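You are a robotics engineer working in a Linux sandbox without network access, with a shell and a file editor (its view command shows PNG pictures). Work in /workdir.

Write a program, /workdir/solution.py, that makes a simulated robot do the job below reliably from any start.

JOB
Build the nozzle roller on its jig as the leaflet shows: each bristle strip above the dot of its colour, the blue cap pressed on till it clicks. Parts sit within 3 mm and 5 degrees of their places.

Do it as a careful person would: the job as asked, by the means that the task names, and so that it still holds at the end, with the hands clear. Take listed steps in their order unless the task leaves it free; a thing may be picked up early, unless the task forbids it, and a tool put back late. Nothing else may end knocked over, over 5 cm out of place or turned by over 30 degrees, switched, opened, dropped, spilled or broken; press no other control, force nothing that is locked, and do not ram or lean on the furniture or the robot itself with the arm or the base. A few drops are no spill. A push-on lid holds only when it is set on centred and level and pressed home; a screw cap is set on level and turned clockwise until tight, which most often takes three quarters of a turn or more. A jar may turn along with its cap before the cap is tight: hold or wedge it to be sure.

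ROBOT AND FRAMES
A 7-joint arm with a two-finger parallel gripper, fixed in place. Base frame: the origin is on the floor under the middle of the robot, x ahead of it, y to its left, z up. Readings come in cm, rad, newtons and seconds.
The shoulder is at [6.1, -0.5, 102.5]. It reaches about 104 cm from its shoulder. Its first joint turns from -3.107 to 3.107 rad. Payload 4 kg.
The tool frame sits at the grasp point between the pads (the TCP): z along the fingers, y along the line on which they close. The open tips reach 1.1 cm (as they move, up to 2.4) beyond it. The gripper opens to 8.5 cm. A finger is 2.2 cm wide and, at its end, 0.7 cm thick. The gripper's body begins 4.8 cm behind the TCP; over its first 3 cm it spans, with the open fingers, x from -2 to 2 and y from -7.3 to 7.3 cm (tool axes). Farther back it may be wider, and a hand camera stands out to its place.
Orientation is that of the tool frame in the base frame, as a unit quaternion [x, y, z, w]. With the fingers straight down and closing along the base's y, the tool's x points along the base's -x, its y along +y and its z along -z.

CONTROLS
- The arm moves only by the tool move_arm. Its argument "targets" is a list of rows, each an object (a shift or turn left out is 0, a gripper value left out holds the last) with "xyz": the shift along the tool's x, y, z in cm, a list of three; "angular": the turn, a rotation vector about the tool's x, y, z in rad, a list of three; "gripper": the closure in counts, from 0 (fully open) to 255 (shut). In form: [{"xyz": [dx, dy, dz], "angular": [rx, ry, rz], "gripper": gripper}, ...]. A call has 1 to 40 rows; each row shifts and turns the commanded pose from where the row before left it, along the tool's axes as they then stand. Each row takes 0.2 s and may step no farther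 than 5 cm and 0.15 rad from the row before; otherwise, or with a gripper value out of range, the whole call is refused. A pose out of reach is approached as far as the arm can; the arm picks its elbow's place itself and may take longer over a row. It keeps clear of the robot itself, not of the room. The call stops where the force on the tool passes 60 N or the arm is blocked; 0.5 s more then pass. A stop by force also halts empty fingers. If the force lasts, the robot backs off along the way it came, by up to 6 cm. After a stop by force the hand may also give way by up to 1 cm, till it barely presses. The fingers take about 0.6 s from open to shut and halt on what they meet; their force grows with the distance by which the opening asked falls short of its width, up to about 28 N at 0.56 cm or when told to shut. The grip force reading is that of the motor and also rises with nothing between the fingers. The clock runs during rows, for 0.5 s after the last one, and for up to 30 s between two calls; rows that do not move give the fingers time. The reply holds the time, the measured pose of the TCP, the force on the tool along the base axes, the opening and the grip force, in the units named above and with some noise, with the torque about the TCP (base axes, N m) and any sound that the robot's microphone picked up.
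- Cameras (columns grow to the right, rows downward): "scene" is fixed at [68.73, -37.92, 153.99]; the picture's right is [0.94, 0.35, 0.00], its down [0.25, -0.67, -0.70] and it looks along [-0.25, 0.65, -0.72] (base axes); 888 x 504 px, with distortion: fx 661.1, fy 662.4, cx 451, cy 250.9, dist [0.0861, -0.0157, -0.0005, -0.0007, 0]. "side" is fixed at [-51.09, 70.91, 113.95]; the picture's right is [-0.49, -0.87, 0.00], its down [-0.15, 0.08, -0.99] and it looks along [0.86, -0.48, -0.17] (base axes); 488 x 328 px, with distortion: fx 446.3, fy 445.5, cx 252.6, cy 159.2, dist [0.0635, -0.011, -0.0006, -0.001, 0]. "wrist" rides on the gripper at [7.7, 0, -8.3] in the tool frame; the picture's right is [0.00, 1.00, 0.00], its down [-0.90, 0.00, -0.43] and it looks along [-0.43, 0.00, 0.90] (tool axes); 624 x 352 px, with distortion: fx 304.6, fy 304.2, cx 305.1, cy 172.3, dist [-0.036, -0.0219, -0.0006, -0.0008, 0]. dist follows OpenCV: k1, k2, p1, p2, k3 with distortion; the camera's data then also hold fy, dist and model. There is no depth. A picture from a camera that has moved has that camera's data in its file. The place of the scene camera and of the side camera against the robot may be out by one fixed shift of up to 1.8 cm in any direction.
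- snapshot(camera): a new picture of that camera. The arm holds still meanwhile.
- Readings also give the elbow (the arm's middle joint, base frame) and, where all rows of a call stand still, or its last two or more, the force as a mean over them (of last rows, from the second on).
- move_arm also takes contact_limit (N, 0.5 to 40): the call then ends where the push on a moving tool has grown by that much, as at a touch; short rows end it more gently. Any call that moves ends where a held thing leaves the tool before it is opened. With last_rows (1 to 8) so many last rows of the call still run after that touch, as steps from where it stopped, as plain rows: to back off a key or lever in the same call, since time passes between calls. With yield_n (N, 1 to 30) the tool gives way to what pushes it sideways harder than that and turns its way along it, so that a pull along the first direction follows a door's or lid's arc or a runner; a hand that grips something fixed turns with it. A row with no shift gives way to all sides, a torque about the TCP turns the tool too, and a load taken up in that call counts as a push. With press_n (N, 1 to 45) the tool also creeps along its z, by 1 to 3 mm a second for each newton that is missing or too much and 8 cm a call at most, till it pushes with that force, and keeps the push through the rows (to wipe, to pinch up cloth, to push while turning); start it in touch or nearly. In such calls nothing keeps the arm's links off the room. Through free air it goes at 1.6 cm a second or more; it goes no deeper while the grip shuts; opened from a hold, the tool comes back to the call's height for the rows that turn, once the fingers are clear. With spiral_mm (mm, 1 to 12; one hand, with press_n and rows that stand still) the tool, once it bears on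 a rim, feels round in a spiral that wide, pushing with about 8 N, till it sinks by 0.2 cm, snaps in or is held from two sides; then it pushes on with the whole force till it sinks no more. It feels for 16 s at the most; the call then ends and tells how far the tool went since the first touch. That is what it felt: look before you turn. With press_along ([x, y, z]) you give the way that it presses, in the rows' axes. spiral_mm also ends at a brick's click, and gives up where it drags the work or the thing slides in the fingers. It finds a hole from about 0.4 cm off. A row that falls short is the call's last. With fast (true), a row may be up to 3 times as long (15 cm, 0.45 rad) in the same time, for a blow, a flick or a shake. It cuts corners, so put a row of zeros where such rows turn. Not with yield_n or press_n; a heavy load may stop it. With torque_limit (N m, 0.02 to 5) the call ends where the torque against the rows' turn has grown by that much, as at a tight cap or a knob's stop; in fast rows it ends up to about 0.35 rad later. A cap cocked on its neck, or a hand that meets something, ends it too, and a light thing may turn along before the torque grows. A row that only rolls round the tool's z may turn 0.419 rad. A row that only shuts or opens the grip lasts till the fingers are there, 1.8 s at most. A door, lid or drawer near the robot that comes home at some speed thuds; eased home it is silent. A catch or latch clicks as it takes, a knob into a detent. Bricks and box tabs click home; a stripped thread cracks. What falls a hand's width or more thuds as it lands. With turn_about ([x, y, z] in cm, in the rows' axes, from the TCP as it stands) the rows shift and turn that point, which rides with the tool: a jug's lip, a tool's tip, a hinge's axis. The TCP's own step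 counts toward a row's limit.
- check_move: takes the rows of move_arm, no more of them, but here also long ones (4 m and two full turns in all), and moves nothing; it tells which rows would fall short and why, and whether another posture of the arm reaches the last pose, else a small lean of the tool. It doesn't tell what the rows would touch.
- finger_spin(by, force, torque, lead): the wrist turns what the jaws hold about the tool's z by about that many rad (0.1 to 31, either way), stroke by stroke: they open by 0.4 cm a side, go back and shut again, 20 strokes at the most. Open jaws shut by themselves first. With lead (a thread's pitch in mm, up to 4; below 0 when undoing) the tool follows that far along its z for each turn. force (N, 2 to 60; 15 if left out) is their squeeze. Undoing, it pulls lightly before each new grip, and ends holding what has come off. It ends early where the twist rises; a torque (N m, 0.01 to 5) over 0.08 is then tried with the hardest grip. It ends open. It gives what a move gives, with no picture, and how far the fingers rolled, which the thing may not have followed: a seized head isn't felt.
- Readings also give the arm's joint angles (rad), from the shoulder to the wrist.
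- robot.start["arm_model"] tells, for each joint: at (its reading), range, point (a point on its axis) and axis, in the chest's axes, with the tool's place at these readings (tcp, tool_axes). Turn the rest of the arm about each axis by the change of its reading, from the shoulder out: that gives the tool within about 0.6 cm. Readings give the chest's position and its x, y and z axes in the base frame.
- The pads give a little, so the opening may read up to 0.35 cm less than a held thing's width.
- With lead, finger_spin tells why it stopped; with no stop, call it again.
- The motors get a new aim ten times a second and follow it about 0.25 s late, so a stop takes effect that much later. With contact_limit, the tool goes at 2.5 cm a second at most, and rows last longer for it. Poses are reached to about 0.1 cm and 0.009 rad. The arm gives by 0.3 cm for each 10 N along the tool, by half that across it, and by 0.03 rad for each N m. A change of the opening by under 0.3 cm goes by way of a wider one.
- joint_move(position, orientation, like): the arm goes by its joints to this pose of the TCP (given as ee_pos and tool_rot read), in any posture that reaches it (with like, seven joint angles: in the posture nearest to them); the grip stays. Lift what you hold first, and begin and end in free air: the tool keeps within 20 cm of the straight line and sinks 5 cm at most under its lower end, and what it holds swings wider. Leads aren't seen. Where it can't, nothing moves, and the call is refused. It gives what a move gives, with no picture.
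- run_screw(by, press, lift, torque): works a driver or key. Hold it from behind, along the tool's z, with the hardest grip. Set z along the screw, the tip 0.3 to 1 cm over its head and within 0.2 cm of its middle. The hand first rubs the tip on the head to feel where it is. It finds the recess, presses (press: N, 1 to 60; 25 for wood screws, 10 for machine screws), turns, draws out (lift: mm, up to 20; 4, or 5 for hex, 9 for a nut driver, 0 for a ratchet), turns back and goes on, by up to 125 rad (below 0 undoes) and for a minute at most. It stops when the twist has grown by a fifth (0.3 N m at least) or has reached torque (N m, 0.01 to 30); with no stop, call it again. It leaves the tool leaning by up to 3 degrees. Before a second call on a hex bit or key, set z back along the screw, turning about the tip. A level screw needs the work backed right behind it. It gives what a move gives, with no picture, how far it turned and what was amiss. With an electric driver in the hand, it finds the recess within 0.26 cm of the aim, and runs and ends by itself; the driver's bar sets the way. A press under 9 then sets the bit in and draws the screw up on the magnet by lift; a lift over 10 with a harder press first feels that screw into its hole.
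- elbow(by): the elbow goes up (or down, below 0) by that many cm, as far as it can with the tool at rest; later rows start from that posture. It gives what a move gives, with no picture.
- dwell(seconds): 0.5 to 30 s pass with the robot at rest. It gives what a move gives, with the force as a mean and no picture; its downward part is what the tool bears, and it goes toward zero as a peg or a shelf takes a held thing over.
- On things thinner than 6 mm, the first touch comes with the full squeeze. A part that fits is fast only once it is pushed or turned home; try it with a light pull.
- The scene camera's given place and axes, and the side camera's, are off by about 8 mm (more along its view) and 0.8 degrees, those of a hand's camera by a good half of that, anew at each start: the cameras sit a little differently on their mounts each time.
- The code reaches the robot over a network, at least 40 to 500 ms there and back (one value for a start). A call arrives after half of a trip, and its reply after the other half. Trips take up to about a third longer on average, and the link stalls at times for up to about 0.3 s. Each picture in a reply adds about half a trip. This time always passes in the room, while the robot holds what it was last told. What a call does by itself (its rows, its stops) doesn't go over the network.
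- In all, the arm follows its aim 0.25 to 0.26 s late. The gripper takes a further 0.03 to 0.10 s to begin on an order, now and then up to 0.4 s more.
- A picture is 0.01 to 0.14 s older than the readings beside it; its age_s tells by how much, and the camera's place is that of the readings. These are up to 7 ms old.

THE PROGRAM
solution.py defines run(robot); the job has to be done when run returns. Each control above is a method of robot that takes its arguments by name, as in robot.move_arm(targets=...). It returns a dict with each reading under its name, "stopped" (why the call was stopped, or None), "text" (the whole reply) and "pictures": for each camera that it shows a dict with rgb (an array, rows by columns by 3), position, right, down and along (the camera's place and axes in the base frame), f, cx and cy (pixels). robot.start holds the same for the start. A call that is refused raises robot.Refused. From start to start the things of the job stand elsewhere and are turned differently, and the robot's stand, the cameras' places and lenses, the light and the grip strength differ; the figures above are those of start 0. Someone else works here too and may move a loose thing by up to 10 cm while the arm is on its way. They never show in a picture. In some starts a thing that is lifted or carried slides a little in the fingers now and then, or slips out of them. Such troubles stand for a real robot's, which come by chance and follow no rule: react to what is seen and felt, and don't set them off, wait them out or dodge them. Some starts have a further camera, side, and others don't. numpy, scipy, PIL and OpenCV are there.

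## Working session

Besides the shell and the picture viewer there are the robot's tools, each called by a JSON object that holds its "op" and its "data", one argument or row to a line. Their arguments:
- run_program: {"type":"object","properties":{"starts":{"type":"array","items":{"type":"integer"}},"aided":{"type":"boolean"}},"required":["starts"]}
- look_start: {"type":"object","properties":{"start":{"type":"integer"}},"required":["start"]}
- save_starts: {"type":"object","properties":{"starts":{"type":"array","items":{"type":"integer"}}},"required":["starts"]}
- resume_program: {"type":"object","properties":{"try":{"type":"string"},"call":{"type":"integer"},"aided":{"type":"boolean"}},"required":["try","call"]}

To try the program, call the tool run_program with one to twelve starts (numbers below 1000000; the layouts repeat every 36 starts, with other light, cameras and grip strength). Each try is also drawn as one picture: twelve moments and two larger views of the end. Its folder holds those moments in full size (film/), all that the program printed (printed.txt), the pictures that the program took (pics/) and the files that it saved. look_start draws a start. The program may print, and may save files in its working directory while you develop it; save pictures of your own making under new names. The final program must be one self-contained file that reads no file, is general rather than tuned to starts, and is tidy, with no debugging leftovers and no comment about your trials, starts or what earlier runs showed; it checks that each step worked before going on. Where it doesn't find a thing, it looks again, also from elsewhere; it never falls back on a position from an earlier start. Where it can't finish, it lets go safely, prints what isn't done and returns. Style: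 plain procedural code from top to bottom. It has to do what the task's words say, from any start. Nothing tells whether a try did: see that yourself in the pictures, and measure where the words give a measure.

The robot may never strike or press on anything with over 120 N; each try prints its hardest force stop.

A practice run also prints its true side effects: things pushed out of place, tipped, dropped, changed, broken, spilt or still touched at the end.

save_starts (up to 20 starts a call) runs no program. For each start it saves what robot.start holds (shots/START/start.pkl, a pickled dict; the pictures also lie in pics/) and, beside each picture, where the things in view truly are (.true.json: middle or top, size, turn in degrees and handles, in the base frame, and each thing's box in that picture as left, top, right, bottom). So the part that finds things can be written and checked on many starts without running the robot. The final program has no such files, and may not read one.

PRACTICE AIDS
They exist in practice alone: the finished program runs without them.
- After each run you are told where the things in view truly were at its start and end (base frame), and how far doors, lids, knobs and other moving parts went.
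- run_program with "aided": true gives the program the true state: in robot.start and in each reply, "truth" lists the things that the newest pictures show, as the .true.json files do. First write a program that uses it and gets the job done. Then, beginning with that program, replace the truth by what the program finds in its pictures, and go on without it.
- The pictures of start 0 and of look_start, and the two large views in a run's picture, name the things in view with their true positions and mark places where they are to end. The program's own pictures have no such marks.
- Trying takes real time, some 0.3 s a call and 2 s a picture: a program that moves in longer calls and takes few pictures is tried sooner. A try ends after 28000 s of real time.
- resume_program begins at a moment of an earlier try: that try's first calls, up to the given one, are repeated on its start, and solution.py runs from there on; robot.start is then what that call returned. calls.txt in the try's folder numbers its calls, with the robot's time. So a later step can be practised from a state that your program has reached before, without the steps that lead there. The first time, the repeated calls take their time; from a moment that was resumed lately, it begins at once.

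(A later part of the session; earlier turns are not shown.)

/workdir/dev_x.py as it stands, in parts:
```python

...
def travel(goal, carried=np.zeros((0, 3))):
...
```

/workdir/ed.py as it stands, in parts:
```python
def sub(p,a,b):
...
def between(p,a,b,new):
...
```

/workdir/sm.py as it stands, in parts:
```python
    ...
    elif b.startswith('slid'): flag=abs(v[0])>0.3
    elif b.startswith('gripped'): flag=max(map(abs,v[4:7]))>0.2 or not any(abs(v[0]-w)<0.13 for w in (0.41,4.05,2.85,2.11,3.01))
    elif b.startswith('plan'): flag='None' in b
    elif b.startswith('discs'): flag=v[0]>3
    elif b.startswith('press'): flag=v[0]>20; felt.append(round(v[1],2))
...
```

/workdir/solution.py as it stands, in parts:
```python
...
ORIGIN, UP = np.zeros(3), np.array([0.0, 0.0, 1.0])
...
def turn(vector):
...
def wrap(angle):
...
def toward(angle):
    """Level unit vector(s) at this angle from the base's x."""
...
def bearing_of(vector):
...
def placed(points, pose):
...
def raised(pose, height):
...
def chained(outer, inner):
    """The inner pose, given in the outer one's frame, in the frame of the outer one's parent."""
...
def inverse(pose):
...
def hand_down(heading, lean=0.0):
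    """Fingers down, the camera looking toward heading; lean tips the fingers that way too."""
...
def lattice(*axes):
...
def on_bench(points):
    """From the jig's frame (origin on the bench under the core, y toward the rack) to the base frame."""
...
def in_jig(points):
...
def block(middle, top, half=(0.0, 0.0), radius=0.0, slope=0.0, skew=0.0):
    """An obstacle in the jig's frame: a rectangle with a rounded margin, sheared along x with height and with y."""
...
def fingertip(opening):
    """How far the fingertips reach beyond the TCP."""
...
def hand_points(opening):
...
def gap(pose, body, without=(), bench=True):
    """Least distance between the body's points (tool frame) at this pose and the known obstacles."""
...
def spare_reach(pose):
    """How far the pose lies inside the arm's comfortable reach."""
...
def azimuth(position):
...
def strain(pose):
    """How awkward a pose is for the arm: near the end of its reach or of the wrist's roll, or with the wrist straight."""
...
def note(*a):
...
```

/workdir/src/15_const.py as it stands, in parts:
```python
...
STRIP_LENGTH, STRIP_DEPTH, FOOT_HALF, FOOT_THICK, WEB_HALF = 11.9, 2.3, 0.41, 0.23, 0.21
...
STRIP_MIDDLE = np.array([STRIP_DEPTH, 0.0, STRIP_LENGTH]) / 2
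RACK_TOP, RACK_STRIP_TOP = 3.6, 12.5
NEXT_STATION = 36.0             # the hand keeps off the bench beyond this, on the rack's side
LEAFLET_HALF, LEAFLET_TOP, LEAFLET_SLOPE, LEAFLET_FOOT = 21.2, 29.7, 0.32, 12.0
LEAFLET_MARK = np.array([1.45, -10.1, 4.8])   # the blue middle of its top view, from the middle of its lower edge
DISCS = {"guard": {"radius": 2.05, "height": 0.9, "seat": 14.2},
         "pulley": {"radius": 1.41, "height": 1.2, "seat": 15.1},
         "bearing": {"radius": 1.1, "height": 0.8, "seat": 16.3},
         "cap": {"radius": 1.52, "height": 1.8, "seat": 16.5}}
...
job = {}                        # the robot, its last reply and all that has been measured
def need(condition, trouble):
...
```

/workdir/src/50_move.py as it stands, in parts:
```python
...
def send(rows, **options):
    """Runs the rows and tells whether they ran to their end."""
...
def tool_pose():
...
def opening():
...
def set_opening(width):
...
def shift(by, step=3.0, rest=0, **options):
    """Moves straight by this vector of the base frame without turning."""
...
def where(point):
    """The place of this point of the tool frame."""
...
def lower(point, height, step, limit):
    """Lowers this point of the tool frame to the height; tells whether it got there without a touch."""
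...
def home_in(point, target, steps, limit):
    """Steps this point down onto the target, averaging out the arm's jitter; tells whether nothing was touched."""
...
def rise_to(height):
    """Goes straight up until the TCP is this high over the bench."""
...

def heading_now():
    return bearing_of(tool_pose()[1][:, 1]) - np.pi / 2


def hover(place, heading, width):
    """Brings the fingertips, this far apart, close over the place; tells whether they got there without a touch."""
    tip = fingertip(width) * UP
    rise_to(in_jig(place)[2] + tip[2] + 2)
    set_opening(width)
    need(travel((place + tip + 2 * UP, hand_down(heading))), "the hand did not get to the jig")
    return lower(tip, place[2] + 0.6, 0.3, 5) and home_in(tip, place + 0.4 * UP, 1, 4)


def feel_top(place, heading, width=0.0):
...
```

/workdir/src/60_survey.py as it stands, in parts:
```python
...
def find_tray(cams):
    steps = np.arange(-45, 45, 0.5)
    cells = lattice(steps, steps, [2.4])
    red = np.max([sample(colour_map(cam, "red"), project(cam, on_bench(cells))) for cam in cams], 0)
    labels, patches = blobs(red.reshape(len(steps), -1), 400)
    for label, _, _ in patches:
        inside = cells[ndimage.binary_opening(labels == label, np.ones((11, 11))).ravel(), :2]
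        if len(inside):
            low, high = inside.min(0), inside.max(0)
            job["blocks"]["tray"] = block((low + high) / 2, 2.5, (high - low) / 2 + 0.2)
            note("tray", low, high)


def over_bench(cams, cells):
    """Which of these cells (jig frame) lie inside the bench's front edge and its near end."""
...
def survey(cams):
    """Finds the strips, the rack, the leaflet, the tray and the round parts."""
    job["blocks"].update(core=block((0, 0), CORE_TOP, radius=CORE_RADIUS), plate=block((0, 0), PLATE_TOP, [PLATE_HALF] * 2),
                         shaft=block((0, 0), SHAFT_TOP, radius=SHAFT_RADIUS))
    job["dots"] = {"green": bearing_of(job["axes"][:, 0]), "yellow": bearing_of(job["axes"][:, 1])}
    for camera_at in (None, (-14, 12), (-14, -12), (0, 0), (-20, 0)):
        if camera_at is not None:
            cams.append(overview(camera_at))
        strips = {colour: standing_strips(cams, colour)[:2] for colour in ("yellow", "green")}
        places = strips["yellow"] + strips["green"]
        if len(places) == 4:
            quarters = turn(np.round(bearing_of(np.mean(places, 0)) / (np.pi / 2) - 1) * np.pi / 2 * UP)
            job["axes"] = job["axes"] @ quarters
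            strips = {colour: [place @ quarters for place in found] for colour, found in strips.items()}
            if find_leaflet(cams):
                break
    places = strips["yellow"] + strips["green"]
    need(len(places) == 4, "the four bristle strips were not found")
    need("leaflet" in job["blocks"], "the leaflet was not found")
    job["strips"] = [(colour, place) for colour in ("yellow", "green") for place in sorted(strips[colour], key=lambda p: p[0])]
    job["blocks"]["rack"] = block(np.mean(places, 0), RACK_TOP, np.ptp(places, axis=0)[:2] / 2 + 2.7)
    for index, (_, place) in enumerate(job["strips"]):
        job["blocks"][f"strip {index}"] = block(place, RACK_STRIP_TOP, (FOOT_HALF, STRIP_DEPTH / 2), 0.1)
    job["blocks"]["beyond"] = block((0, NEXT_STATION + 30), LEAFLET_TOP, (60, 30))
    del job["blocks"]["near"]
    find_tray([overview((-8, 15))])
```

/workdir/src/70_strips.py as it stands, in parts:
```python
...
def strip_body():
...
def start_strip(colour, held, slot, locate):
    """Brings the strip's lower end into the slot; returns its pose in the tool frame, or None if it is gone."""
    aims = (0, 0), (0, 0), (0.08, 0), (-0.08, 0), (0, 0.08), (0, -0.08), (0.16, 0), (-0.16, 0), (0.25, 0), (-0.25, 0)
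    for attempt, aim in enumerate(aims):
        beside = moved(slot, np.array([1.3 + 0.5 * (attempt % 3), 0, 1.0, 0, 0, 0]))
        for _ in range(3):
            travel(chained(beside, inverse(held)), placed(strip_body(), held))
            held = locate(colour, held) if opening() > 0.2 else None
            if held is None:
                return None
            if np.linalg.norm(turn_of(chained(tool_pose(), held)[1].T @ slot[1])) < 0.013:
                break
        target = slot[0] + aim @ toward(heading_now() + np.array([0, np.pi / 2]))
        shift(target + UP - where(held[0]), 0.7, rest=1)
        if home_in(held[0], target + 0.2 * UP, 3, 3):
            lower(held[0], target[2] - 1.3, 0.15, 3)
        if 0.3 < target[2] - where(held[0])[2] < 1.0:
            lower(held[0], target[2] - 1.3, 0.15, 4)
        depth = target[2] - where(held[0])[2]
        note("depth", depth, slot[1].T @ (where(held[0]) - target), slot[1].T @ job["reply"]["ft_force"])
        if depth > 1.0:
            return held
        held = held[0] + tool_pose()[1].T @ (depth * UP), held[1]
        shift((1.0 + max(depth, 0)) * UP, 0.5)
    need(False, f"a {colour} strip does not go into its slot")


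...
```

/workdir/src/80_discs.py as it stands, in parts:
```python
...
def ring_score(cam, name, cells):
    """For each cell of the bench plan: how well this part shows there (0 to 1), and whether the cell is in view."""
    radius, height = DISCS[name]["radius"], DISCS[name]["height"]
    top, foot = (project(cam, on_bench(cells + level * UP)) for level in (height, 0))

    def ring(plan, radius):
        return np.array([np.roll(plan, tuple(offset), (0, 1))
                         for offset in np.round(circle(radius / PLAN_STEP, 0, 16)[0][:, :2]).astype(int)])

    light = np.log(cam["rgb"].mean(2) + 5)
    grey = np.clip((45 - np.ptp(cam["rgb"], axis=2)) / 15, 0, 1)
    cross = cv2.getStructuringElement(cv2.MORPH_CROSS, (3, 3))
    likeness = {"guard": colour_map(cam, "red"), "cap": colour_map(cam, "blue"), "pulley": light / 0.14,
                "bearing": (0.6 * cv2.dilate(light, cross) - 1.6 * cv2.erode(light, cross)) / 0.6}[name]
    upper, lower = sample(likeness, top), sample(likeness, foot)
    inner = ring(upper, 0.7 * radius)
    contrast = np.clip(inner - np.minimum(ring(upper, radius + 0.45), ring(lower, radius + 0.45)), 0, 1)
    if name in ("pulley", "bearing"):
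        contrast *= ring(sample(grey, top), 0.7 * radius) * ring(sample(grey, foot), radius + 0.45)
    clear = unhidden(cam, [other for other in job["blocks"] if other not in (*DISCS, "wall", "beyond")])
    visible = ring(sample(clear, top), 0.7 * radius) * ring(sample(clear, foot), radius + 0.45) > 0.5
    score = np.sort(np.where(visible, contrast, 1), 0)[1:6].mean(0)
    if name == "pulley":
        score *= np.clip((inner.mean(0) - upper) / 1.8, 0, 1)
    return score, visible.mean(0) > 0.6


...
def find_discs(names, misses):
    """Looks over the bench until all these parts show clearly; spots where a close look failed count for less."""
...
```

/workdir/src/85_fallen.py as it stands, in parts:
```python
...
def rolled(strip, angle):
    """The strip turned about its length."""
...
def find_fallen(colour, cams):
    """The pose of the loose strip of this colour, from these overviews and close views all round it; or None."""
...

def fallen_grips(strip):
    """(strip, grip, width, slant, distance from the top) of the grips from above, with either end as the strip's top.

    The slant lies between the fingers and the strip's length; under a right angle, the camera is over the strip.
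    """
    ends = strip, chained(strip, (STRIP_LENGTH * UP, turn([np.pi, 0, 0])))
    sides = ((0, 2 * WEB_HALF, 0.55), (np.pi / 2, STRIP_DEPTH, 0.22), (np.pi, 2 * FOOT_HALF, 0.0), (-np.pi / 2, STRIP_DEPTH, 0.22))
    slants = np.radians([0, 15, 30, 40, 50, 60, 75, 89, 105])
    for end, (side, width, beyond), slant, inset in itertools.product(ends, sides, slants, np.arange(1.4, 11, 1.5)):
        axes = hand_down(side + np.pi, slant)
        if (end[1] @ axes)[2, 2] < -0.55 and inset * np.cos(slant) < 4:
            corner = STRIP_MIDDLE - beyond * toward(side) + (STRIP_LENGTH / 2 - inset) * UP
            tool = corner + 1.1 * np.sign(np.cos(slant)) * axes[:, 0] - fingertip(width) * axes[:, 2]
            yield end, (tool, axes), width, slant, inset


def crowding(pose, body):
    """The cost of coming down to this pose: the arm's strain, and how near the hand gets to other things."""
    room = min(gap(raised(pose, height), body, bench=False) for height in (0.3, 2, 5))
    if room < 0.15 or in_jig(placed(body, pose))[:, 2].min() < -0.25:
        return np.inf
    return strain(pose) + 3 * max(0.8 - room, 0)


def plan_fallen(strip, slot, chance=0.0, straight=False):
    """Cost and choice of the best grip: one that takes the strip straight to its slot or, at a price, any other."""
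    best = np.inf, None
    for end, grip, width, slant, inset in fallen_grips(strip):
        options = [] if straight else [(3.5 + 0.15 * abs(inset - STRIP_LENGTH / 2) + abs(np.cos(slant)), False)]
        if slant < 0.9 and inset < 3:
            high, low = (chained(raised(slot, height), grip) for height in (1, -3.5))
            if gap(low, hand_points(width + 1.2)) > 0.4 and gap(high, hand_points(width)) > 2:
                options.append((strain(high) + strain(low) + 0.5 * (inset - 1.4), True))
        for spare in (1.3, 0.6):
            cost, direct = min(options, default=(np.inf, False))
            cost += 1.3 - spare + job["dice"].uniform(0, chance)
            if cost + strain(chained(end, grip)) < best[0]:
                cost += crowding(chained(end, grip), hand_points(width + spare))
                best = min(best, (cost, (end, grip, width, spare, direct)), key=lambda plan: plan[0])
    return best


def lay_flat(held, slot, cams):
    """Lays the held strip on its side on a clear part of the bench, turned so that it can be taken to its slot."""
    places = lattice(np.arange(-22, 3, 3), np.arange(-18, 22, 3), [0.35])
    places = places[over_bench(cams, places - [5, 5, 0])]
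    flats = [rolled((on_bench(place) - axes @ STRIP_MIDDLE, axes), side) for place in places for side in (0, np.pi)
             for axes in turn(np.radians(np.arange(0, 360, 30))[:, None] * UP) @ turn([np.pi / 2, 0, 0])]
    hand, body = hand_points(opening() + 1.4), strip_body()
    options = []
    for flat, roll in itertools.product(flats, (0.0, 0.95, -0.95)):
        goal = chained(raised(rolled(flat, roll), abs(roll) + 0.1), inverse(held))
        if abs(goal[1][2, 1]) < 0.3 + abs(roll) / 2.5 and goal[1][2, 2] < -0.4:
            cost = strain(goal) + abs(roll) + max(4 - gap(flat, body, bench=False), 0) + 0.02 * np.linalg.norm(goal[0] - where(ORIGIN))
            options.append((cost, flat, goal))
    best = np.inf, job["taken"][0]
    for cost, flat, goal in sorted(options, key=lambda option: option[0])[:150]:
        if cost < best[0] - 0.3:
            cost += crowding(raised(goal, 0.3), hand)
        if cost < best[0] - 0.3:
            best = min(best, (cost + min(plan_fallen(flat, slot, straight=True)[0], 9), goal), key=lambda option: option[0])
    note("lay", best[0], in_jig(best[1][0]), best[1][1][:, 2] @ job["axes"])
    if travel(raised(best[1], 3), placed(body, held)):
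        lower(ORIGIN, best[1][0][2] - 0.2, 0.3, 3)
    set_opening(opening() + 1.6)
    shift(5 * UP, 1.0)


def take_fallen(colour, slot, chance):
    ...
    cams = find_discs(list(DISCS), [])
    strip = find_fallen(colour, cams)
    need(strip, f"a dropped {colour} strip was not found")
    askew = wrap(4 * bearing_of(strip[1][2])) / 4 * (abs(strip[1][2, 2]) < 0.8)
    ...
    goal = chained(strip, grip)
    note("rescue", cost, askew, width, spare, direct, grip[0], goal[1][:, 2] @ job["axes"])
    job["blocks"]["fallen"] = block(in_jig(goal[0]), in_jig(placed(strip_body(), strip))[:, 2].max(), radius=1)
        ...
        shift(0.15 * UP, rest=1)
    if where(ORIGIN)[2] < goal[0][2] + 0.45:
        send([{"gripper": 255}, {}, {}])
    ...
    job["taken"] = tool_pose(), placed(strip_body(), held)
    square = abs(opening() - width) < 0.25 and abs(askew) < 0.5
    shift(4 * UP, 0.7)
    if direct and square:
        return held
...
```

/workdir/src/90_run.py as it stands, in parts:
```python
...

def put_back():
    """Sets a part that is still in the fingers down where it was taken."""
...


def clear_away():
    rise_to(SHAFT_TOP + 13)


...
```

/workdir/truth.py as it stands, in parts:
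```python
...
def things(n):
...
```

```bash
cd /workdir && cat ed.py && python3 - <<'EOF'
from ed import *
sub('src/15_const.py','''NEXT_STATION = 36.0             # the hand keeps off the bench beyond this, on the rack's side
''','''TRAY_TOP = 2.4
NEXT_STATION = 36.0             # the hand keeps off the bench beyond this, on the rack's side
''')
sub('src/60_survey.py','''    cells = lattice(steps, steps, [2.4])''','''    cells = lattice(steps, steps, [TRAY_TOP])''')
sub('src/60_survey.py','''            job["blocks"]["tray"] = block((low + high) / 2, 2.5, (high - low) / 2 + 0.2)
''','''            for index, side in enumerate(np.vstack([np.eye(2), -np.eye(2)])):
                job["blocks"][f"tray wall {index}"] = block((low + high + side * (high - low)) / 2, TRAY_TOP,
                                                            (1 - abs(side)) * (high - low) / 2, 0.45)
''')
sub('src/60_survey.py','''    job["blocks"]["beyond"] = block((0, NEXT_STATION + 30), LEAFLET_TOP, (60, 30))
''','''    job["blocks"]["beyond"] = block((0, NEXT_STATION + 30), 9, (60, 30))
    job["blocks"]["tools"] = block((34, NEXT_STATION + 30), LEAFLET_TOP, (30, 30))
''')
sub('src/80_discs.py','''(*DISCS, "wall", "beyond")''','''(*DISCS, "wall", "beyond", "tools")''')
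sub('src/50_move.py','''    tip = fingertip(width) * UP
    rise_to(in_jig(place)[2] + tip[2] + 2)
    set_opening(width)
    need(travel((place + tip + 2 * UP, hand_down(heading))), "the hand did not get to the jig")
''','''    tip = fingertip(width) * UP
    rise_to(in_jig(place)[2] + tip[2] + 2)
    set_opening(width)
    leaning = [turn(-lean * toward(azimuth(place) + np.pi / 2)) @ hand_down(heading) for lean in np.arange(0, 0.5, 0.05)]
    pose = max(((place + 2 * UP - axes @ tip, axes) for axes in leaning), key=lambda pose: min(spare_reach(pose), -0.3))
    need(travel(pose), "the hand did not get to the jig")
''')
s=open('src/85_fallen.py').read()
a=s.index('def fallen_grips'); 
s=s[:a]+'''def fallen_grips(strip):
    """(strip, grip, width, slant, distance from the top) of the grips from above, with either end as the strip's top.

    The slant lies between the fingers and the strip's length; under a right angle, the camera is over the strip.
    """
    ends = strip, chained(strip, (STRIP_LENGTH * UP, turn([np.pi, 0, 0])))
    sides = ((0, 2 * WEB_HALF, 0.55), (np.pi / 2, STRIP_DEPTH, 0.22), (np.pi, 2 * FOOT_HALF, 0.0), (-np.pi / 2, STRIP_DEPTH, 0.22))
    slants = np.radians([0, 15, 30, 40, 50, 60, 75, 89, 105])
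    for end, (side, width, beyond), slant, inset in itertools.product(ends, sides, slants, np.arange(1.4, 11, 1.5)):
        axes = hand_down(side + np.pi, slant)
        if (end[1] @ axes)[2, 2] < -0.55 and inset * np.cos(slant) < 4:
            corner = STRIP_MIDDLE - beyond * toward(side) + (STRIP_LENGTH / 2 - inset) * UP
            tool = corner + 1.1 * np.sign(np.cos(slant)) * axes[:, 0] - fingertip(width) * axes[:, 2]
            yield end, (tool, axes), width, slant, inset


def crowding(pose, body):
    """The cost of coming down to this pose: the arm's strain, and how near the hand gets to other things."""
    room = min(gap(raised(pose, height), body, bench=False) for height in (0.3, 2, 5))
    if room < 0.15 or in_jig(placed(body, pose))[:, 2].min() < -0.25:
        return np.inf
    return strain(pose) + 3 * max(0.8 - room, 0)


def plan_fallen(strip, slot, detour, chance):
    """Cost and choice of the best grip: one that takes the strip straight to its slot or, at the detour's cost, any other."""
    askew = wrap(4 * bearing_of(strip[1][2])) / 4 * (abs(strip[1][2, 2]) < 0.8)
    best = np.inf, None
    for roll in np.linspace(askew, 0, 1 + int(abs(askew) / 0.25)):
        for end, grip, width, slant, inset in fallen_grips(rolled(strip, roll)):
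            cost, direct = detour + 0.15 * abs(inset - STRIP_LENGTH / 2) + abs(np.cos(slant)), False
            if slant < 0.9 and inset < 3 and abs(roll) < 0.45:
                high, low = (chained(raised(slot, height), grip) for height in (1, -3.5))
                if gap(low, hand_points(width + 1.2)) > 0.4 and gap(high, hand_points(width)) > 2:
                    cost, direct = min((cost, False), (strain(high) + strain(low) + 0.5 * (inset - 1.4), True))
            cost += abs(roll - askew) + job["dice"].uniform(0, chance)
            for spare in (1.3, 0.6):
                if cost + strain(chained(end, grip)) < best[0]:
                    total = cost + 1.3 - spare + crowding(chained(end, grip), hand_points(width + spare))
                    best = min(best, (total, (end, grip, width, spare, direct)), key=lambda plan: plan[0])
    return best


def lay_flat(held, slot, cams, chance):
    """Lays the held strip on its side on a clear part of the bench, turned so that it can be taken to its slot."""
    places = lattice(np.arange(-22, 3, 3), np.arange(-18, 22, 3), [0.35])
    places = places[over_bench(cams, places - [5, 5, 0])]
    flats = [rolled((on_bench(place) - axes @ STRIP_MIDDLE, axes), side) for place in places for side in (0, np.pi)
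             for axes in turn(np.radians(np.arange(0, 360, 30))[:, None] * UP) @ turn([np.pi / 2, 0, 0])]
    hand, body = hand_points(opening() + 1.4), strip_body()
    options = []
    for flat, roll in itertools.product(flats, (0.0, 0.95, -0.95)):
        goal = chained(raised(rolled(flat, roll), abs(roll) + 0.1), inverse(held))
        if abs(goal[1][2, 1]) < 0.3 + abs(roll) / 2.5 and goal[1][2, 2] < -0.4:
            cost = strain(goal) + abs(roll) + max(4 - gap(flat, body, bench=False), 0) + job["dice"].uniform(0, chance)
            options.append((cost + 0.02 * np.linalg.norm(goal[0] - where(ORIGIN)), flat, goal))
    best = np.inf, job["taken"][0]
    for cost, flat, goal in sorted(options, key=lambda option: option[0])[:150]:
        if cost < best[0] - 0.3:
            cost += crowding(raised(goal, 0.3), hand)
        if cost < best[0] - 0.3:
            best = min(best, (cost + min(plan_fallen(flat, slot, np.inf, 0)[0], 12), goal), key=lambda option: option[0])
    note("lay", best[0], in_jig(best[1][0]), best[1][1][:, 2] @ job["axes"])
    if travel(raised(best[1], 3), placed(body, held)):
        lower(ORIGIN, best[1][0][2] - 0.2, 0.3, 3)
        job["laid"] = True
    set_opening(opening() + 1.6)
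    shift(5 * UP, 1.0)


def take_fallen(colour, slot, chance):
    """Picks the strip up from wherever it fell; returns its pose in the tool frame, or None if it is not ready for the slot."""
    cams = find_discs(list(DISCS), [])
    strip = find_fallen(colour, cams)
    if strip is None:
        return None
    cost, plan = plan_fallen(strip, slot, 10 if job.pop("laid", False) else 3.5, chance)
    if cost > 16:
        note("! no plan", cost)
        return None
    strip, grip, width, spare, direct = plan
    goal = chained(strip, grip)
    note("rescue", cost, width, spare, direct, grip[0], goal[1][:, 2] @ job["axes"])
    job["blocks"]["fallen"] = block(in_jig(goal[0]), in_jig(placed(strip_body(), strip))[:, 2].max(), radius=1)
    set_opening(width + spare)
    arrived = travel(raised(goal, 4))
    del job["blocks"]["fallen"]
    if arrived and not home_in(ORIGIN, goal[0], 3, 3):
        shift(0.15 * UP, rest=1)
    if arrived and where(ORIGIN)[2] < goal[0][2] + 0.45:
        send([{"gripper": 255}, {}, {}])
    note("gripped fallen", opening(), job["reply"]["ft_force"], where(ORIGIN) - goal[0], job["reply"]["joint angles"])
    if opening() < 0.25 or job["reply"]["grasp_force"] < 8:
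        set_opening(width + spare)
        shift(5 * UP, 1.0)
        return None
    offset = tool_pose()[1].T @ (goal[0] - where(ORIGIN)) * [1, 0, 1]
    held = inverse(grip)[0] + offset, inverse(grip)[1]
    job["taken"] = tool_pose(), placed(strip_body(), held)
    shift(4 * UP, 0.7)
    if direct and abs(opening() - width) < 0.25:
        return held
    if opening() > 0.2:
        lay_flat(held, slot, cams, chance)
    return None
'''
open('src/85_fallen.py','w').write(s)
sub('src/70_strips.py','''    need(False, f"a {colour} strip does not go into its slot")
''','''    note("! put back")
    put_back()
    return None
''')
s=open('src/90_run.py').read()
a=s.index('def put_back'); b=s.index('def clear_away')
pb=s[a:b]; open('src/90_run.py','w').write(s[:a]+s[b:])
sub('src/50_move.py','def heading_now():',pb+'def heading_now():')
EOF
sed -i "s/'lay'))/'lay','gripped fallen'))/; s/b.startswith('gripped'): flag/b.startswith('gripped') and 'fallen' not in b: flag/; s/flag=v\[0\]>3$/flag=v[0]>7/" sm.py
./build.sh && cat dev_x.py >> solution.py; python3 truth.py | cut -c1-30 | paste - - - -
```

```text
def sub(p,a,b):
    p='/workdir/src/'+p; s=open(p).read(); assert a in s,(p,a); open(p,'w').write(s.replace(a,b))
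def between(p,a,b,new):
    p='/workdir/src/'+p; s=open(p).read(); i=s.index(a); j=s.index(b,i) if b else len(s); open(p,'w').write(s[:i]+new+s[j:])
0 [59.4 22.6] 45 {'g': (-18, 1	1 [62.9 33.2] 45 {'g': (-8, -1	2 [ 58. -26.] 0 {'g': (-11, -1	3 [66.5 29.7] 45 {'g': (-6, -1
4 [62.9 33.2] 45 {'g': (-12, 0	5 [62.9 19.1] 45 {'g': (-19, 1	6 [52.3 29.7] 45 {'g': (-17, -	7 [62.9 33.2] 45 {'g': (-18, -
8 [62.9 19.1] 45 {'g': (7, -16	9 [61.5 -6.4] -45 {'g': (-9, -	10 [62.9 33.2] 45 {'g': (-18, 	11 [59.4 15.6] 45 {'g': (-16, 
12 [59.4 29.7] 45 {'g': (-12, 	13 [59.4 29.7] 45 {'g': (-2, -	14 [62.9 33.2] 45 {'g': (-10, 	15 [59.4 36.8] 45 {'g': (-14, 
16 [66.5 22.6] 45 {'g': (-3, -	17 [ 22.6 -52.3] -45 {'g': (-1	18 [66.5 15.6] 45 {'g': (4, -1	19 [62.9 19.1] 45 {'g': (-11, 
20 [55.9 26.2] 45 {'g': (6, -9	21 [52.3 29.7] 45 {'g': (-17, 	22 [62.9 26.2] 45 {'g': (-20, 	23 [52.3 22.6] 45 {'g': (-5, 1
24 [70.  19.1] 45 {'g': (-13, 	25 [66.5 22.6] 45 {'g': (-17, 	26 [55.9 26.2] 45 {'g': (-15, 	27 [59.4 22.6] 45 {'g': (8, 3)
28 [55.9 19.1] 45 {'g': (-11, 	29 [59.4 29.7] 45 {'g': (-16, 	30 [59.4 22.6] 45 {'g': (-16, 	31 [47.4 29. ] -45 {'g': (-14,
32 [55.9 33.2] 45 {'g': (-6, -	33 [62.9 12. ] 45 {'g': (4, -1	34 [59.4 36.8] 45 {'g': (-16, 	35 [61.5 -6.4] -45 {'g': (10, Traceback (most recent call last):
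  File "<stdin>", line 2, in <module>
  File "/workdir/ed.py", line 2, in sub
    p='/workdir/src/'+p; s=open(p).read(); assert a in s,(p,a); open(p,'w').write(s.replace(a,b))
                           ~~~~^^^
FileNotFoundError: [Errno 2] No such file or directory: '/workdir/src/src/15_const.py'
```

```bash
cd /workdir && ls -t /tmp/bash_jobs.$UID/ | head -3; d=$(ls -td /tmp/bash_jobs.$UID/* | sed -n 2p); ls -la $d; grep -l "def plan_fallen" -r /tmp/bash_jobs.$UID/ | head
```

```text
5866f2445bf7
total 548
drwxr-xr-x  9 agent agent  4096 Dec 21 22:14 .
drwxr-xr-x 22 root  root   4096 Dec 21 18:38 ..
drwxr-xr-x  2 agent agent  4096 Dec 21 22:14 __pycache__
-rw-r--r--  1 agent agent  2241 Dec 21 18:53 ba0.py
-rw-r--r--  1 agent agent  2516 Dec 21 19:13 ba1.py
-rw-r--r--  1 agent agent  1791 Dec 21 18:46 base.py
-rwxr-xr-x  1 agent agent   196 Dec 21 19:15 build.sh
-rw-r--r--  1 agent agent  1943 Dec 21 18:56 cam.py
-rw-r--r--  1 agent agent   625 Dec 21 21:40 dev_drop.py
-rw-r--r--  1 agent agent  1232 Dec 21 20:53 dev_foot.py
-rw-r--r--  1 agent agent 60035 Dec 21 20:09 dev_last.py
-rw-r--r--  1 agent agent   853 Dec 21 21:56 dev_x.py
-rw-r--r--  1 agent agent   484 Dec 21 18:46 e1.py
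-rw-r--r--  1 agent agent  1448 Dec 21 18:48 e2.py
-rw-r--r--  1 agent agent  1826 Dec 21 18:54 e3.py
-rw-r--r--  1 agent agent  8157 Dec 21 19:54 e30.py
-rw-r--r--  1 agent agent 11242 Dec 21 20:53 e31.py
-rw-r--r--  1 agent agent  1348 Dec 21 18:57 e4.py
-rw-r--r--  1 agent agent  1697 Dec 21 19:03 e5.py
-rw-r--r--  1 agent agent  2479 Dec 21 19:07 e6.py
-rw-r--r--  1 agent agent   263 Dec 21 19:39 ed.py
-rw-r--r--  1 agent agent   710 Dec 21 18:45 lay.py
-rw-r--r--  1 agent agent 77453 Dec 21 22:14 main.py
-rwxr-xr-x  1 agent agent   145 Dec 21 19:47 nn.sh
-rw-r--r--  1 agent agent   610 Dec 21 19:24 offline.py
drwxr-xr-x  2 agent agent  4096 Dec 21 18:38 pics
drwxr-xr-x 58 agent agent  4096 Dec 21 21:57 runs
-rw-r--r--  1 agent agent   579 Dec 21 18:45 sheet.py
drwxr-xr-x 38 agent agent  4096 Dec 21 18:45 shots
-rw-r--r--  1 agent agent  1581 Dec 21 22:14 sm.py
-rwxr-xr-x  1 agent agent   109 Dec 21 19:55 sm.sh
-rw-r--r--  1 agent agent 79538 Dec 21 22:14 solution.py
drwxr-xr-x  2 agent agent  4096 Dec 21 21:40 src
drwxr-xr-x  3 agent agent  4096 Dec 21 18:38 start0
-rw-r--r--  1 agent agent   747 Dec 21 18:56 t1.py
-rw-r--r--  1 agent agent   662 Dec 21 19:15 t10.py
-rw-r--r--  1 agent agent   805 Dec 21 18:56 t2.py
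-rw-r--r--  1 agent agent   477 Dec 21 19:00 t3.py
-rw-r--r--  1 agent agent  1884 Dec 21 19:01 t4.py
-rw-r--r--  1 agent agent   656 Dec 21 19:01 t5.py
-rw-r--r--  1 agent agent   551 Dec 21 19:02 t6.py
-rw-r--r--  1 agent agent   729 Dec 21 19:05 t7.py
-rw-r--r--  1 agent agent   368 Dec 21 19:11 t8.py
-rw-r--r--  1 agent agent  1750 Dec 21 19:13 t9.py
-rw-r--r--  1 agent agent  1214 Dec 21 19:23 truth.py
-rw-r--r--  1 agent agent   594 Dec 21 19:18 u1.py
-rw-r--r--  1 agent agent   788 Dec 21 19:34 u10.py
-rw-r--r--  1 agent agent  1092 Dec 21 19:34 u11.py
-rw-r--r--  1 agent agent   838 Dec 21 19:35 u12.py
-rw-r--r--  1 agent agent   711 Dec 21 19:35 u13.py
-rw-r--r--  1 agent agent   674 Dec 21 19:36 u14.py
-rw-r--r--  1 agent agent  1710 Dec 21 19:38 u15.py
-rw-r--r--  1 agent agent   912 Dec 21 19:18 u2.py
-rw-r--r--  1 agent agent   500 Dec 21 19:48 u20.py
-rw-r--r--  1 agent agent   708 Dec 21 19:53 u21.py
-rw-r--r--  1 agent agent  1329 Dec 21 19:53 u22.py
-rw-r--r--  1 agent agent   894 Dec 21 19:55 u23.py
-rw-r--r--  1 agent agent   607 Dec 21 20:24 u24.py
-rw-r--r--  1 agent agent   418 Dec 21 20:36 u25.py
-rw-r--r--  1 agent agent  1013 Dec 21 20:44 u26.py
-rw-r--r--  1 agent agent   874 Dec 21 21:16 u27.py
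-rw-r--r--  1 agent agent  2337 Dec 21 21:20 u28.py
-rw-r--r--  1 agent agent   789 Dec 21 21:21 u29.py
-rw-r--r--  1 agent agent   479 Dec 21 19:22 u3.py
-rw-r--r--  1 agent agent   426 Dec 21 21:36 u30.py
-rw-r--r--  1 agent agent   224 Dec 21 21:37 u31.py
-rw-r--r--  1 agent agent  1358 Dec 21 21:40 u32.py
-rw-r--r--  1 agent agent   390 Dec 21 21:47 u33.py
-rw-r--r--  1 agent agent  1354 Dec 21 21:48 u34.py
-rw-r--r--  1 agent agent   676 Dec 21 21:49 u35.py
-rw-r--r--  1 agent agent  1360 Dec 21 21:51 u36.py
-rw-r--r--  1 agent agent   892 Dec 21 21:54 u37.py
-rw-r--r--  1 agent agent  1398 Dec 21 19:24 u4.py
-rw-r--r--  1 agent agent  1419 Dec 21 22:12 u40.py
-rw-r--r--  1 agent agent  1147 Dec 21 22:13 u41.py
-rw-r--r--  1 agent agent   209 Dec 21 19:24 u5.py
-rw-r--r--  1 agent agent   929 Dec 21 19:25 u6.py
-rw-r--r--  1 agent agent  1413 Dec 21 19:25 u7.py
-rw-r--r--  1 agent agent   805 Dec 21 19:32 u8.py
-rw-r--r--  1 agent agent   533 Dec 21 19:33 u9.py
drwxr-xr-x  2 agent agent  4096 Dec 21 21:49 v
-rw-r--r--  1 agent agent   216 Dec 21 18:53 x0.npy
-rw-r--r--  1 agent agent   272 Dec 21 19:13 x1.npy
```

```bash
cd /workdir && mkdir -p old && mv ba?.py e?.py e3?.py t?.py t10.py u?.py u1?.py u2[0-79].py x?.npy dev_last.py old/ ; cat > p.py <<'EOF'
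from ed import *
sub('15_const.py','''NEXT_STATION = 36.0 ''','''TRAY_TOP = 2.4
NEXT_STATION = 36.0 ''')
sub('60_survey.py','''    cells = lattice(steps, steps, [2.4])''','''    cells = lattice(steps, steps, [TRAY_TOP])''')
sub('60_survey.py','''            job["blocks"]["tray"] = block((low + high) / 2, 2.5, (high - low) / 2 + 0.2)
''','''            for index, side in enumerate(np.vstack([np.eye(2), -np.eye(2)])):
                job["blocks"][f"tray wall {index}"] = block((low + high + side * (high - low)) / 2, TRAY_TOP,
                                                            (1 - abs(side)) * (high - low) / 2, 0.45)
''')
sub('60_survey.py','''    job["blocks"]["beyond"] = block((0, NEXT_STATION + 30), LEAFLET_TOP, (60, 30))
''','''    job["blocks"]["beyond"] = block((0, NEXT_STATION + 30), 9, (60, 30))
    job["blocks"]["tools"] = block((34, NEXT_STATION + 30), LEAFLET_TOP, (30, 30))
''')
sub('80_discs.py','''(*DISCS, "wall", "beyond")''','''(*DISCS, "wall", "beyond", "tools")''')
sub('50_move.py','''    need(travel((place + tip + 2 * UP, hand_down(heading))), "the hand did not get to the jig")
''','''    leaning = [turn(-lean * toward(azimuth(place) + np.pi / 2)) @ hand_down(heading) for lean in np.arange(0, 0.5, 0.05)]
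    pose = max(((place + 2 * UP - axes @ tip, axes) for axes in leaning), key=lambda pose: min(spare_reach(pose), -0.3))
    need(travel(pose), "the hand did not get to the jig")
''')
between('85_fallen.py','def plan_fallen','def lay_flat','''def plan_fallen(strip, slot, detour, chance):
    """Cost and choice of the best grip: one that takes the strip straight to its slot or, at the detour's cost, any other."""
    askew = wrap(4 * bearing_of(strip[1][2])) / 4 * (abs(strip[1][2, 2]) < 0.8)
    best = np.inf, None
    for roll in np.linspace(askew, 0, 1 + int(abs(askew) / 0.25)):
        for end, grip, width, slant, inset in fallen_grips(rolled(strip, roll)):
            cost, direct = detour + 0.15 * abs(inset - STRIP_LENGTH / 2) + abs(np.cos(slant)), False
            if slant < 0.9 and inset < 3 and abs(roll) < 0.45:
                high, low = (chained(raised(slot, height), grip) for height in (1, -3.5))
                if gap(low, hand_points(width + 1.2)) > 0.4 and gap(high, hand_points(width)) > 2:
                    cost, direct = min((cost, False), (strain(high) + strain(low) + 0.5 * (inset - 1.4), True))
            cost += abs(roll - askew) + job["dice"].uniform(0, chance)
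            for spare in (1.3, 0.6):
                if cost + strain(chained(end, grip)) < best[0]:
                    total = cost + 1.3 - spare + crowding(chained(end, grip), hand_points(width + spare))
                    best = min(best, (total, (end, grip, width, spare, direct)), key=lambda plan: plan[0])
    return best


''')
f='85_fallen.py'
sub(f,'def lay_flat(held, slot, cams):','def lay_flat(held, slot, cams, chance):')
sub(f,'''max(4 - gap(flat, body, bench=False), 0) + 0.02 * np.linalg.norm(goal[0] - where(ORIGIN))
            options.append((cost, flat, goal))''','''max(4 - gap(flat, body, bench=False), 0) + job["dice"].uniform(0, chance)
            options.append((cost + 0.02 * np.linalg.norm(goal[0] - where(ORIGIN)), flat, goal))''')
sub(f,'min(plan_fallen(flat, slot, straight=True)[0], 9)','min(plan_fallen(flat, slot, np.inf, 0)[0], 12)')
sub(f,'''0.2, 0.3, 3)
    set_opening(opening() + 1.6)''','''0.2, 0.3, 3)
        job["laid"] = True
    set_opening(opening() + 1.6)''')
between(f,'    need(strip, f"a dropped','    strip, grip, width, spare, direct = plan','''    if strip is None:
        return None
    cost, plan = plan_fallen(strip, slot, 10 if job.pop("laid", False) else 3.5, chance)
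    if cost > 16:
        note("! no plan", cost)
        return None
''')
sub(f,'note("rescue", cost, askew, width','note("rescue", cost, width')
sub(f,'    if where(ORIGIN)[2] < goal[0][2] + 0.45:','    if arrived and where(ORIGIN)[2] < goal[0][2] + 0.45:')
sub(f,'''    square = abs(opening() - width) < 0.25 and abs(askew) < 0.5
''','')
sub(f,'if direct and square:','if direct and abs(opening() - width) < 0.25:')
sub(f,'lay_flat(held, slot, cams)\n','lay_flat(held, slot, cams, chance)\n')
sub('70_strips.py','''    need(False, f"a {colour} strip does not go into its slot")
''','''    note("! put back")
    put_back()
    return None
''')
s=open('src/90_run.py').read()
a=s.index('def put_back'); b=s.index('def clear_away')
pb=s[a:b]; open('src/90_run.py','w').write(s[:a]+s[b:])
sub('50_move.py','def heading_now():',pb+'def heading_now():')
EOF
python3 p.py && ./build.sh && cat dev_x.py >> solution.py && echo ok
```

```text
Traceback (most recent call last):
  File "/workdir/p.py", line 1, in <module>
    from ed import *
ModuleNotFoundError: No module named 'ed'
```

{"op": "run_program", "data": {
  "starts": [12,2,9,17,31,24]
}}

```text
start 12: the program ran to its end; ended at 280 s after 123 calls; force stops 0; side effects: none; picture: runs/023_start12/film.png
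truly, at the start (base frame, cm): yellow bristle strip middle [41.4, 30.8, 78.5], turned -45.0 degrees; green bristle strip middle [48.4, 37.8, 78.5], turned -45.0 degrees; yellow bristle strip middle [52.0, 41.4, 78.5], turned -45.0 degrees; green bristle strip middle [44.9, 34.3, 78.5], turned -45.0 degrees; red thread guard middle [58.7, 13.6, 72.4], turned 161.0 degrees; white toothed pulley middle [51.4, 20.1, 72.6], turned -95.0 degrees; sealed bearing middle [65.5, 17.8, 72.4], turned 86.0 degrees; blue bearing cap middle [47.4, 26.8, 72.9], turned 138.0 degrees
truly, at the end (base frame, cm): yellow bristle strip middle [58.0, 31.2, 80.2], turned 134.0 degrees; green bristle strip middle [48.4, 37.8, 78.5], turned -45.0 degrees; yellow bristle strip middle [51.9, 9.8, 72.3], turned -158.0 degrees; green bristle strip middle [44.9, 34.3, 78.5], turned -45.0 degrees; red thread guard middle [58.7, 13.6, 72.4], turned 161.0 degrees; white toothed pulley middle [51.4, 20.1, 72.6], turned -95.0 degrees; sealed bearing middle [65.5, 17.8, 72.4], turned 86.0 degrees; blue bearing cap middle [47.4, 26.8, 72.9], turned 138.0 degrees; leaflet middle [71.8, 42.8, 86.8], turned -43.0 degrees; electric cross screwdriver middle [38.1, 65.0, 87.9], turned -45.0 degrees; red scrap tray middle [33.8, 45.1, 73.2], turned -45.0 degrees
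truly, parts that move: way bar (green end pushed in: it drives in; red: o slides from -5 (shut) to 5 (open) mm: -5 at the start, -5 to -5 on the way, -5 at the end; electric cross screwdriver shaft turns from 0 (shut) to 360 (open) degrees: 0 at the start, 0 to 0 on the way, 0 at the end
Stopped: a dropped yellow strip was not found.
Not done: yellow strip, green strip, green strip, guard, pulley, bearing, cap

start 2: the program ran to its end; ended at 210 s after 92 calls; force stops 0; side effects: none; picture: runs/023_start2/film.png
truly, at the start (base frame, cm): yellow bristle strip middle [46.0, -12.5, 78.5], turned -90.0 degrees; green bristle strip middle [56.0, -12.5, 78.5], turned -90.0 degrees; yellow bristle strip middle [61.0, -12.5, 78.5], turned -90.0 degrees; green bristle strip middle [51.0, -12.5, 78.5], turned -90.0 degrees; red thread guard middle [46.6, -41.0, 72.4], turned 92.0 degrees; white toothed pulley middle [47.3, -25.1, 72.6], turned 67.0 degrees; sealed bearing middle [54.7, -6.9, 72.4], turned -153.0 degrees; blue bearing cap middle [41.5, -27.5, 72.9], turned -40.0 degrees
truly, at the end (base frame, cm): yellow bristle strip middle [58.0, -23.9, 80.2], turned 89.0 degrees; green bristle strip middle [56.0, -12.5, 78.5], turned -90.0 degrees; yellow bristle strip middle [65.5, -17.5, 73.2], turned -8.0 degrees; green bristle strip middle [51.0, -12.5, 78.5], turned -90.0 degrees; red thread guard middle [46.6, -41.0, 72.4], turned 92.0 degrees; white toothed pulley middle [47.3, -25.1, 72.6], turned 67.0 degrees; sealed bearing middle [54.7, -6.9, 72.4], turned -153.0 degrees; blue bearing cap middle [41.5, -27.5, 72.9], turned -40.0 degrees; leaflet middle [72.4, -15.3, 86.8], turned -91.0 degrees; electric cross screwdriver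 middle [67.9, 14.0, 87.9], turned -90.0 degrees; red scrap tray middle [50.8, 3.0, 73.2], turned -90.0 degrees; way bar (green end pushed in: it drives in; red: o middle [68.4, 14.0, 82.8], slid to -0.5 (shut -0.5, open 0.5); electric cross screwdriver shaft middle [67.8, 14.0, 77.5], turned to 0.0 degrees (shut 0.0, open 360.0)
truly, parts that move: way bar (green end pushed in: it drives in; red: o slides from -5 (shut) to 5 (open) mm: -5 at the start, -5 to -5 on the way, -5 at the end; electric cross screwdriver shaft turns from 0 (shut) to 360 (open) degrees: 0 at the start, 0 to 0 on the way, 0 at the end
Stopped: a dropped yellow strip lies out of the fingers' reach.
Not done: yellow strip, green strip, green strip, guard, pulley, bearing, cap

start 9: the program ran to its end; ended at 669 s after 347 calls; force stops 0; side effects: none; picture: runs/023_start9/film.png
truly, at the start (base frame, cm): yellow bristle strip middle [62.6, 11.7, 78.5], turned -135.0 degrees; green bristle strip middle [69.6, 4.6, 78.5], turned -135.0 degrees; yellow bristle strip middle [73.2, 1.1, 78.5], turned -135.0 degrees; green bristle strip middle [66.1, 8.1, 78.5], turned -135.0 degrees; red thread guard middle [52.1, -3.3, 72.4], turned -156.0 degrees; white toothed pulley middle [52.9, 7.5, 72.6], turned 120.0 degrees; sealed bearing middle [65.0, -16.1, 72.4], turned 122.0 degrees; blue bearing cap middle [50.1, -12.8, 72.9], turned 120.0 degrees
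truly, at the end (base frame, cm): yellow bristle strip middle [63.0, -4.9, 80.2], turned 47.0 degrees; green bristle strip middle [60.1, -4.9, 80.2], turned 135.0 degrees; yellow bristle strip middle [60.1, -7.9, 80.1], turned -135.0 degrees; green bristle strip middle [63.0, -7.9, 80.2], turned -46.0 degrees; red thread guard middle [52.1, -3.3, 72.4], turned -156.0 degrees; white toothed pulley middle [52.9, 7.5, 72.6], turned 120.0 degrees; sealed bearing middle [65.0, -16.1, 72.4], turned 122.0 degrees; blue bearing cap middle [50.1, -12.8, 72.9], turned 120.0 degrees; leaflet middle [76.1, -20.5, 86.8], turned -135.0 degrees; red scrap tray middle [76.9, 19.2, 73.2], turned -135.0 degrees; electric cross screwdriver middle [96.8, 14.9, 87.9], turned -135.0 degrees
truly, parts that move: way bar (green end pushed in: it drives in; red: o slides from -5 (shut) to 5 (open) mm: -5 at the start, -5 to -5 on the way, -5 at the end; electric cross screwdriver shaft turns from 0 (shut) to 360 (open) degrees: 0 at the start, 0 to 0 on the way, 0 at the end
Not done: guard, pulley, bearing, cap

start 17: the program ran to its end; ended at 762 s after 309 calls; force stops 0; side effects: none; picture: runs/023_start17/film.png
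truly, at the start (base frame, cm): yellow bristle strip middle [23.7, -34.3, 78.5], turned -135.0 degrees; green bristle strip middle [30.8, -41.4, 78.5], turned -135.0 degrees; yellow bristle strip middle [34.3, -44.9, 78.5], turned -135.0 degrees; green bristle strip middle [27.2, -37.8, 78.5], turned -135.0 degrees; red thread guard middle [6.2, -50.0, 72.4], turned -151.0 degrees; white toothed pulley middle [9.5, -56.5, 72.6], turned -143.0 degrees; sealed bearing middle [23.6, -27.2, 72.4], turned 129.0 degrees; blue bearing cap middle [17.0, -62.3, 72.9], turned 117.0 degrees; electric cross screwdriver middle [57.9, -31.0, 87.9], turned -135.0 degrees; red scrap tray middle [38.0, -26.7, 73.2], turned -135.0 degrees
truly, at the end (base frame, cm): yellow bristle strip middle [24.1, -50.8, 80.2], turned 46.0 degrees; green bristle strip middle [21.1, -50.9, 80.1], turned 135.0 degrees; yellow bristle strip middle [21.2, -53.8, 80.2], turned -135.0 degrees; green bristle strip middle [24.2, -53.8, 80.2], turned -44.0 degrees; red thread guard middle [6.2, -50.0, 72.4], turned -151.0 degrees; white toothed pulley middle [9.5, -56.5, 72.6], turned -143.0 degrees; sealed bearing middle [23.6, -27.2, 72.4], turned 129.0 degrees; blue bearing cap middle [17.0, -62.3, 72.9], turned 117.0 degrees; leaflet middle [42.3, -60.8, 86.8], turned -136.0 degrees; red scrap tray middle [38.0, -26.7, 73.2], turned -135.0 degrees; electric cross screwdriver middle [57.9, -31.0, 87.9], turned -135.0 degrees
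truly, parts that move: way bar (green end pushed in: it drives in; red: o slides from -5 (shut) to 5 (open) mm: -5 at the start, -5 to -5 on the way, -5 at the end; electric cross screwdriver shaft turns from 0 (shut) to 360 (open) degrees: 0 at the start, 0 to 0 on the way, 0 at the end
Not done: guard, pulley, bearing, cap

start 31: the program ran to its end; ended at 760 s after 287 calls; force stops 0; side effects: none; picture: runs/023_start31/film.png
truly, at the start (base frame, cm): yellow bristle strip middle [48.4, 47.0, 78.5], turned -135.0 degrees; green bristle strip middle [55.5, 39.9, 78.5], turned -135.0 degrees; yellow bristle strip middle [59.0, 36.4, 78.5], turned -135.0 degrees; green bristle strip middle [52.0, 43.5, 78.5], turned -135.0 degrees; red thread guard middle [31.2, 32.6, 72.4], turned 90.0 degrees; white toothed pulley middle [38.4, 24.3, 72.6], turned 95.0 degrees; sealed bearing middle [45.5, 3.8, 72.4], turned -108.0 degrees; blue bearing cap middle [23.0, 31.8, 72.9], turned -24.0 degrees
truly, at the end (base frame, cm): yellow bristle strip middle [48.9, 30.5, 80.2], turned 46.0 degrees; green bristle strip middle [55.1, 31.3, 72.3], turned -136.0 degrees; yellow bristle strip middle [45.9, 27.6, 80.2], turned -135.0 degrees; green bristle strip middle [48.9, 27.5, 80.2], turned -44.0 degrees; red thread guard middle [31.2, 32.6, 72.4], turned 90.0 degrees; white toothed pulley middle [38.4, 24.3, 72.6], turned 95.0 degrees; sealed bearing middle [45.5, 3.8, 72.4], turned -108.0 degrees; blue bearing cap middle [23.0, 31.8, 72.9], turned -24.0 degrees; leaflet middle [63.5, 22.7, 86.8], turned -141.0 degrees; electric cross screwdriver middle [82.7, 50.3, 87.9], turned -135.0 degrees; red scrap tray middle [62.8, 54.6,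 73.2], turned -135.0 degrees; way bar (green end pushed in: it drives in; red: o middle [83.0, 49.9, 82.8], slid to -0.5 (shut -0.5, open 0.5); electric cross screwdriver shaft middle [82.6, 50.3, 77.5], turned to 0.0 degrees (shut 0.0, open 360.0)
truly, parts that move: way bar (green end pushed in: it drives in; red: o slides from -5 (shut) to 5 (open) mm: -5 at the start, -5 to -5 on the way, -5 at the end; electric cross screwdriver shaft turns from 0 (shut) to 360 (open) degrees: 0 at the start, 0 to 0 on the way, 0 at the end
Stopped: a dropped green strip lies out of the fingers' reach.
Not done: green strip, guard, pulley, bearing, cap

start 24: the program ran to its end; ended at 479 s after 221 calls; force stops 0; side effects: none; picture: runs/023_start24/film.png
truly, at the start (base frame, cm): yellow bristle strip middle [52.0, 20.1, 78.5], turned -45.0 degrees; green bristle strip middle [59.1, 27.2, 78.5], turned -45.0 degrees; yellow bristle strip middle [62.6, 30.8, 78.5], turned -45.0 degrees; green bristle strip middle [55.5, 23.7, 78.5], turned -45.0 degrees; red thread guard middle [60.6, 10.2, 72.4], turned 30.0 degrees; white toothed pulley middle [64.4, 23.7, 72.6], turned -153.0 degrees; sealed bearing middle [68.6, 31.9, 72.4], turned -2.0 degrees; blue bearing cap middle [73.7, 9.3, 72.9], turned -43.0 degrees; electric cross screwdriver middle [48.7, 54.4, 87.9], turned -45.0 degrees; red belt middle [29.6, 38.8, 74.1], turned -45.0 degrees; cross head screw middle [31.6, 52.3, 78.1], turned -45.0 degrees; way bar (green end pushed in: it drives in; red: o middle [49.1, 54.7, 82.8], slid to -0.5 (shut -0.5, open 0.5); cross head screw middle [34.0, 56.6, 78.1], turned -45.0 degrees; red scrap tray middle [44.4, 34.5, 73.2], turned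 -45.0 degrees; grey sole plate middle [24.6, 58.1, 78.6], turned -45.0 degrees; purple roller middle [14.1, 49.8, 74.3], turned -45.0 degrees
truly, at the end (base frame, cm): yellow bristle strip middle [68.6, 20.6, 80.2], turned 135.0 degrees; green bristle strip middle [59.1, 27.2, 78.5], turned -45.0 degrees; yellow bristle strip middle [71.5, 17.6, 80.2], turned -46.0 degrees; green bristle strip middle [71.6, 20.6, 80.1], turned 43.0 degrees; red thread guard middle [60.6, 10.2, 72.4], turned 30.0 degrees; white toothed pulley middle [64.4, 23.7, 72.6], turned -153.0 degrees; sealed bearing middle [68.6, 31.9, 72.4], turned -2.0 degrees; blue bearing cap middle [73.7, 9.3, 72.9], turned -43.0 degrees; leaflet middle [82.0, 34.9, 86.8], turned -45.0 degrees; red scrap tray middle [44.4, 34.5, 73.2], turned -45.0 degrees; electric cross screwdriver middle [48.7, 54.4, 87.9], turned -45.0 degrees; way bar (green end pushed in: it drives in; red: o middle [49.1, 54.7, 82.8], slid to -0.5 (shut -0.5, open 0.5)
truly, parts that move: way bar (green end pushed in: it drives in; red: o slides from -5 (shut) to 5 (open) mm: -5 at the start, -5 to -5 on the way, -5 at the end; electric cross screwdriver shaft turns from 0 (shut) to 360 (open) degrees: 0 at the start, 0 to 0 on the way, 0 at the end
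Stopped: the hand did not get to the jig.
Not done: green strip, green strip, guard, pulley, bearing, cap
```

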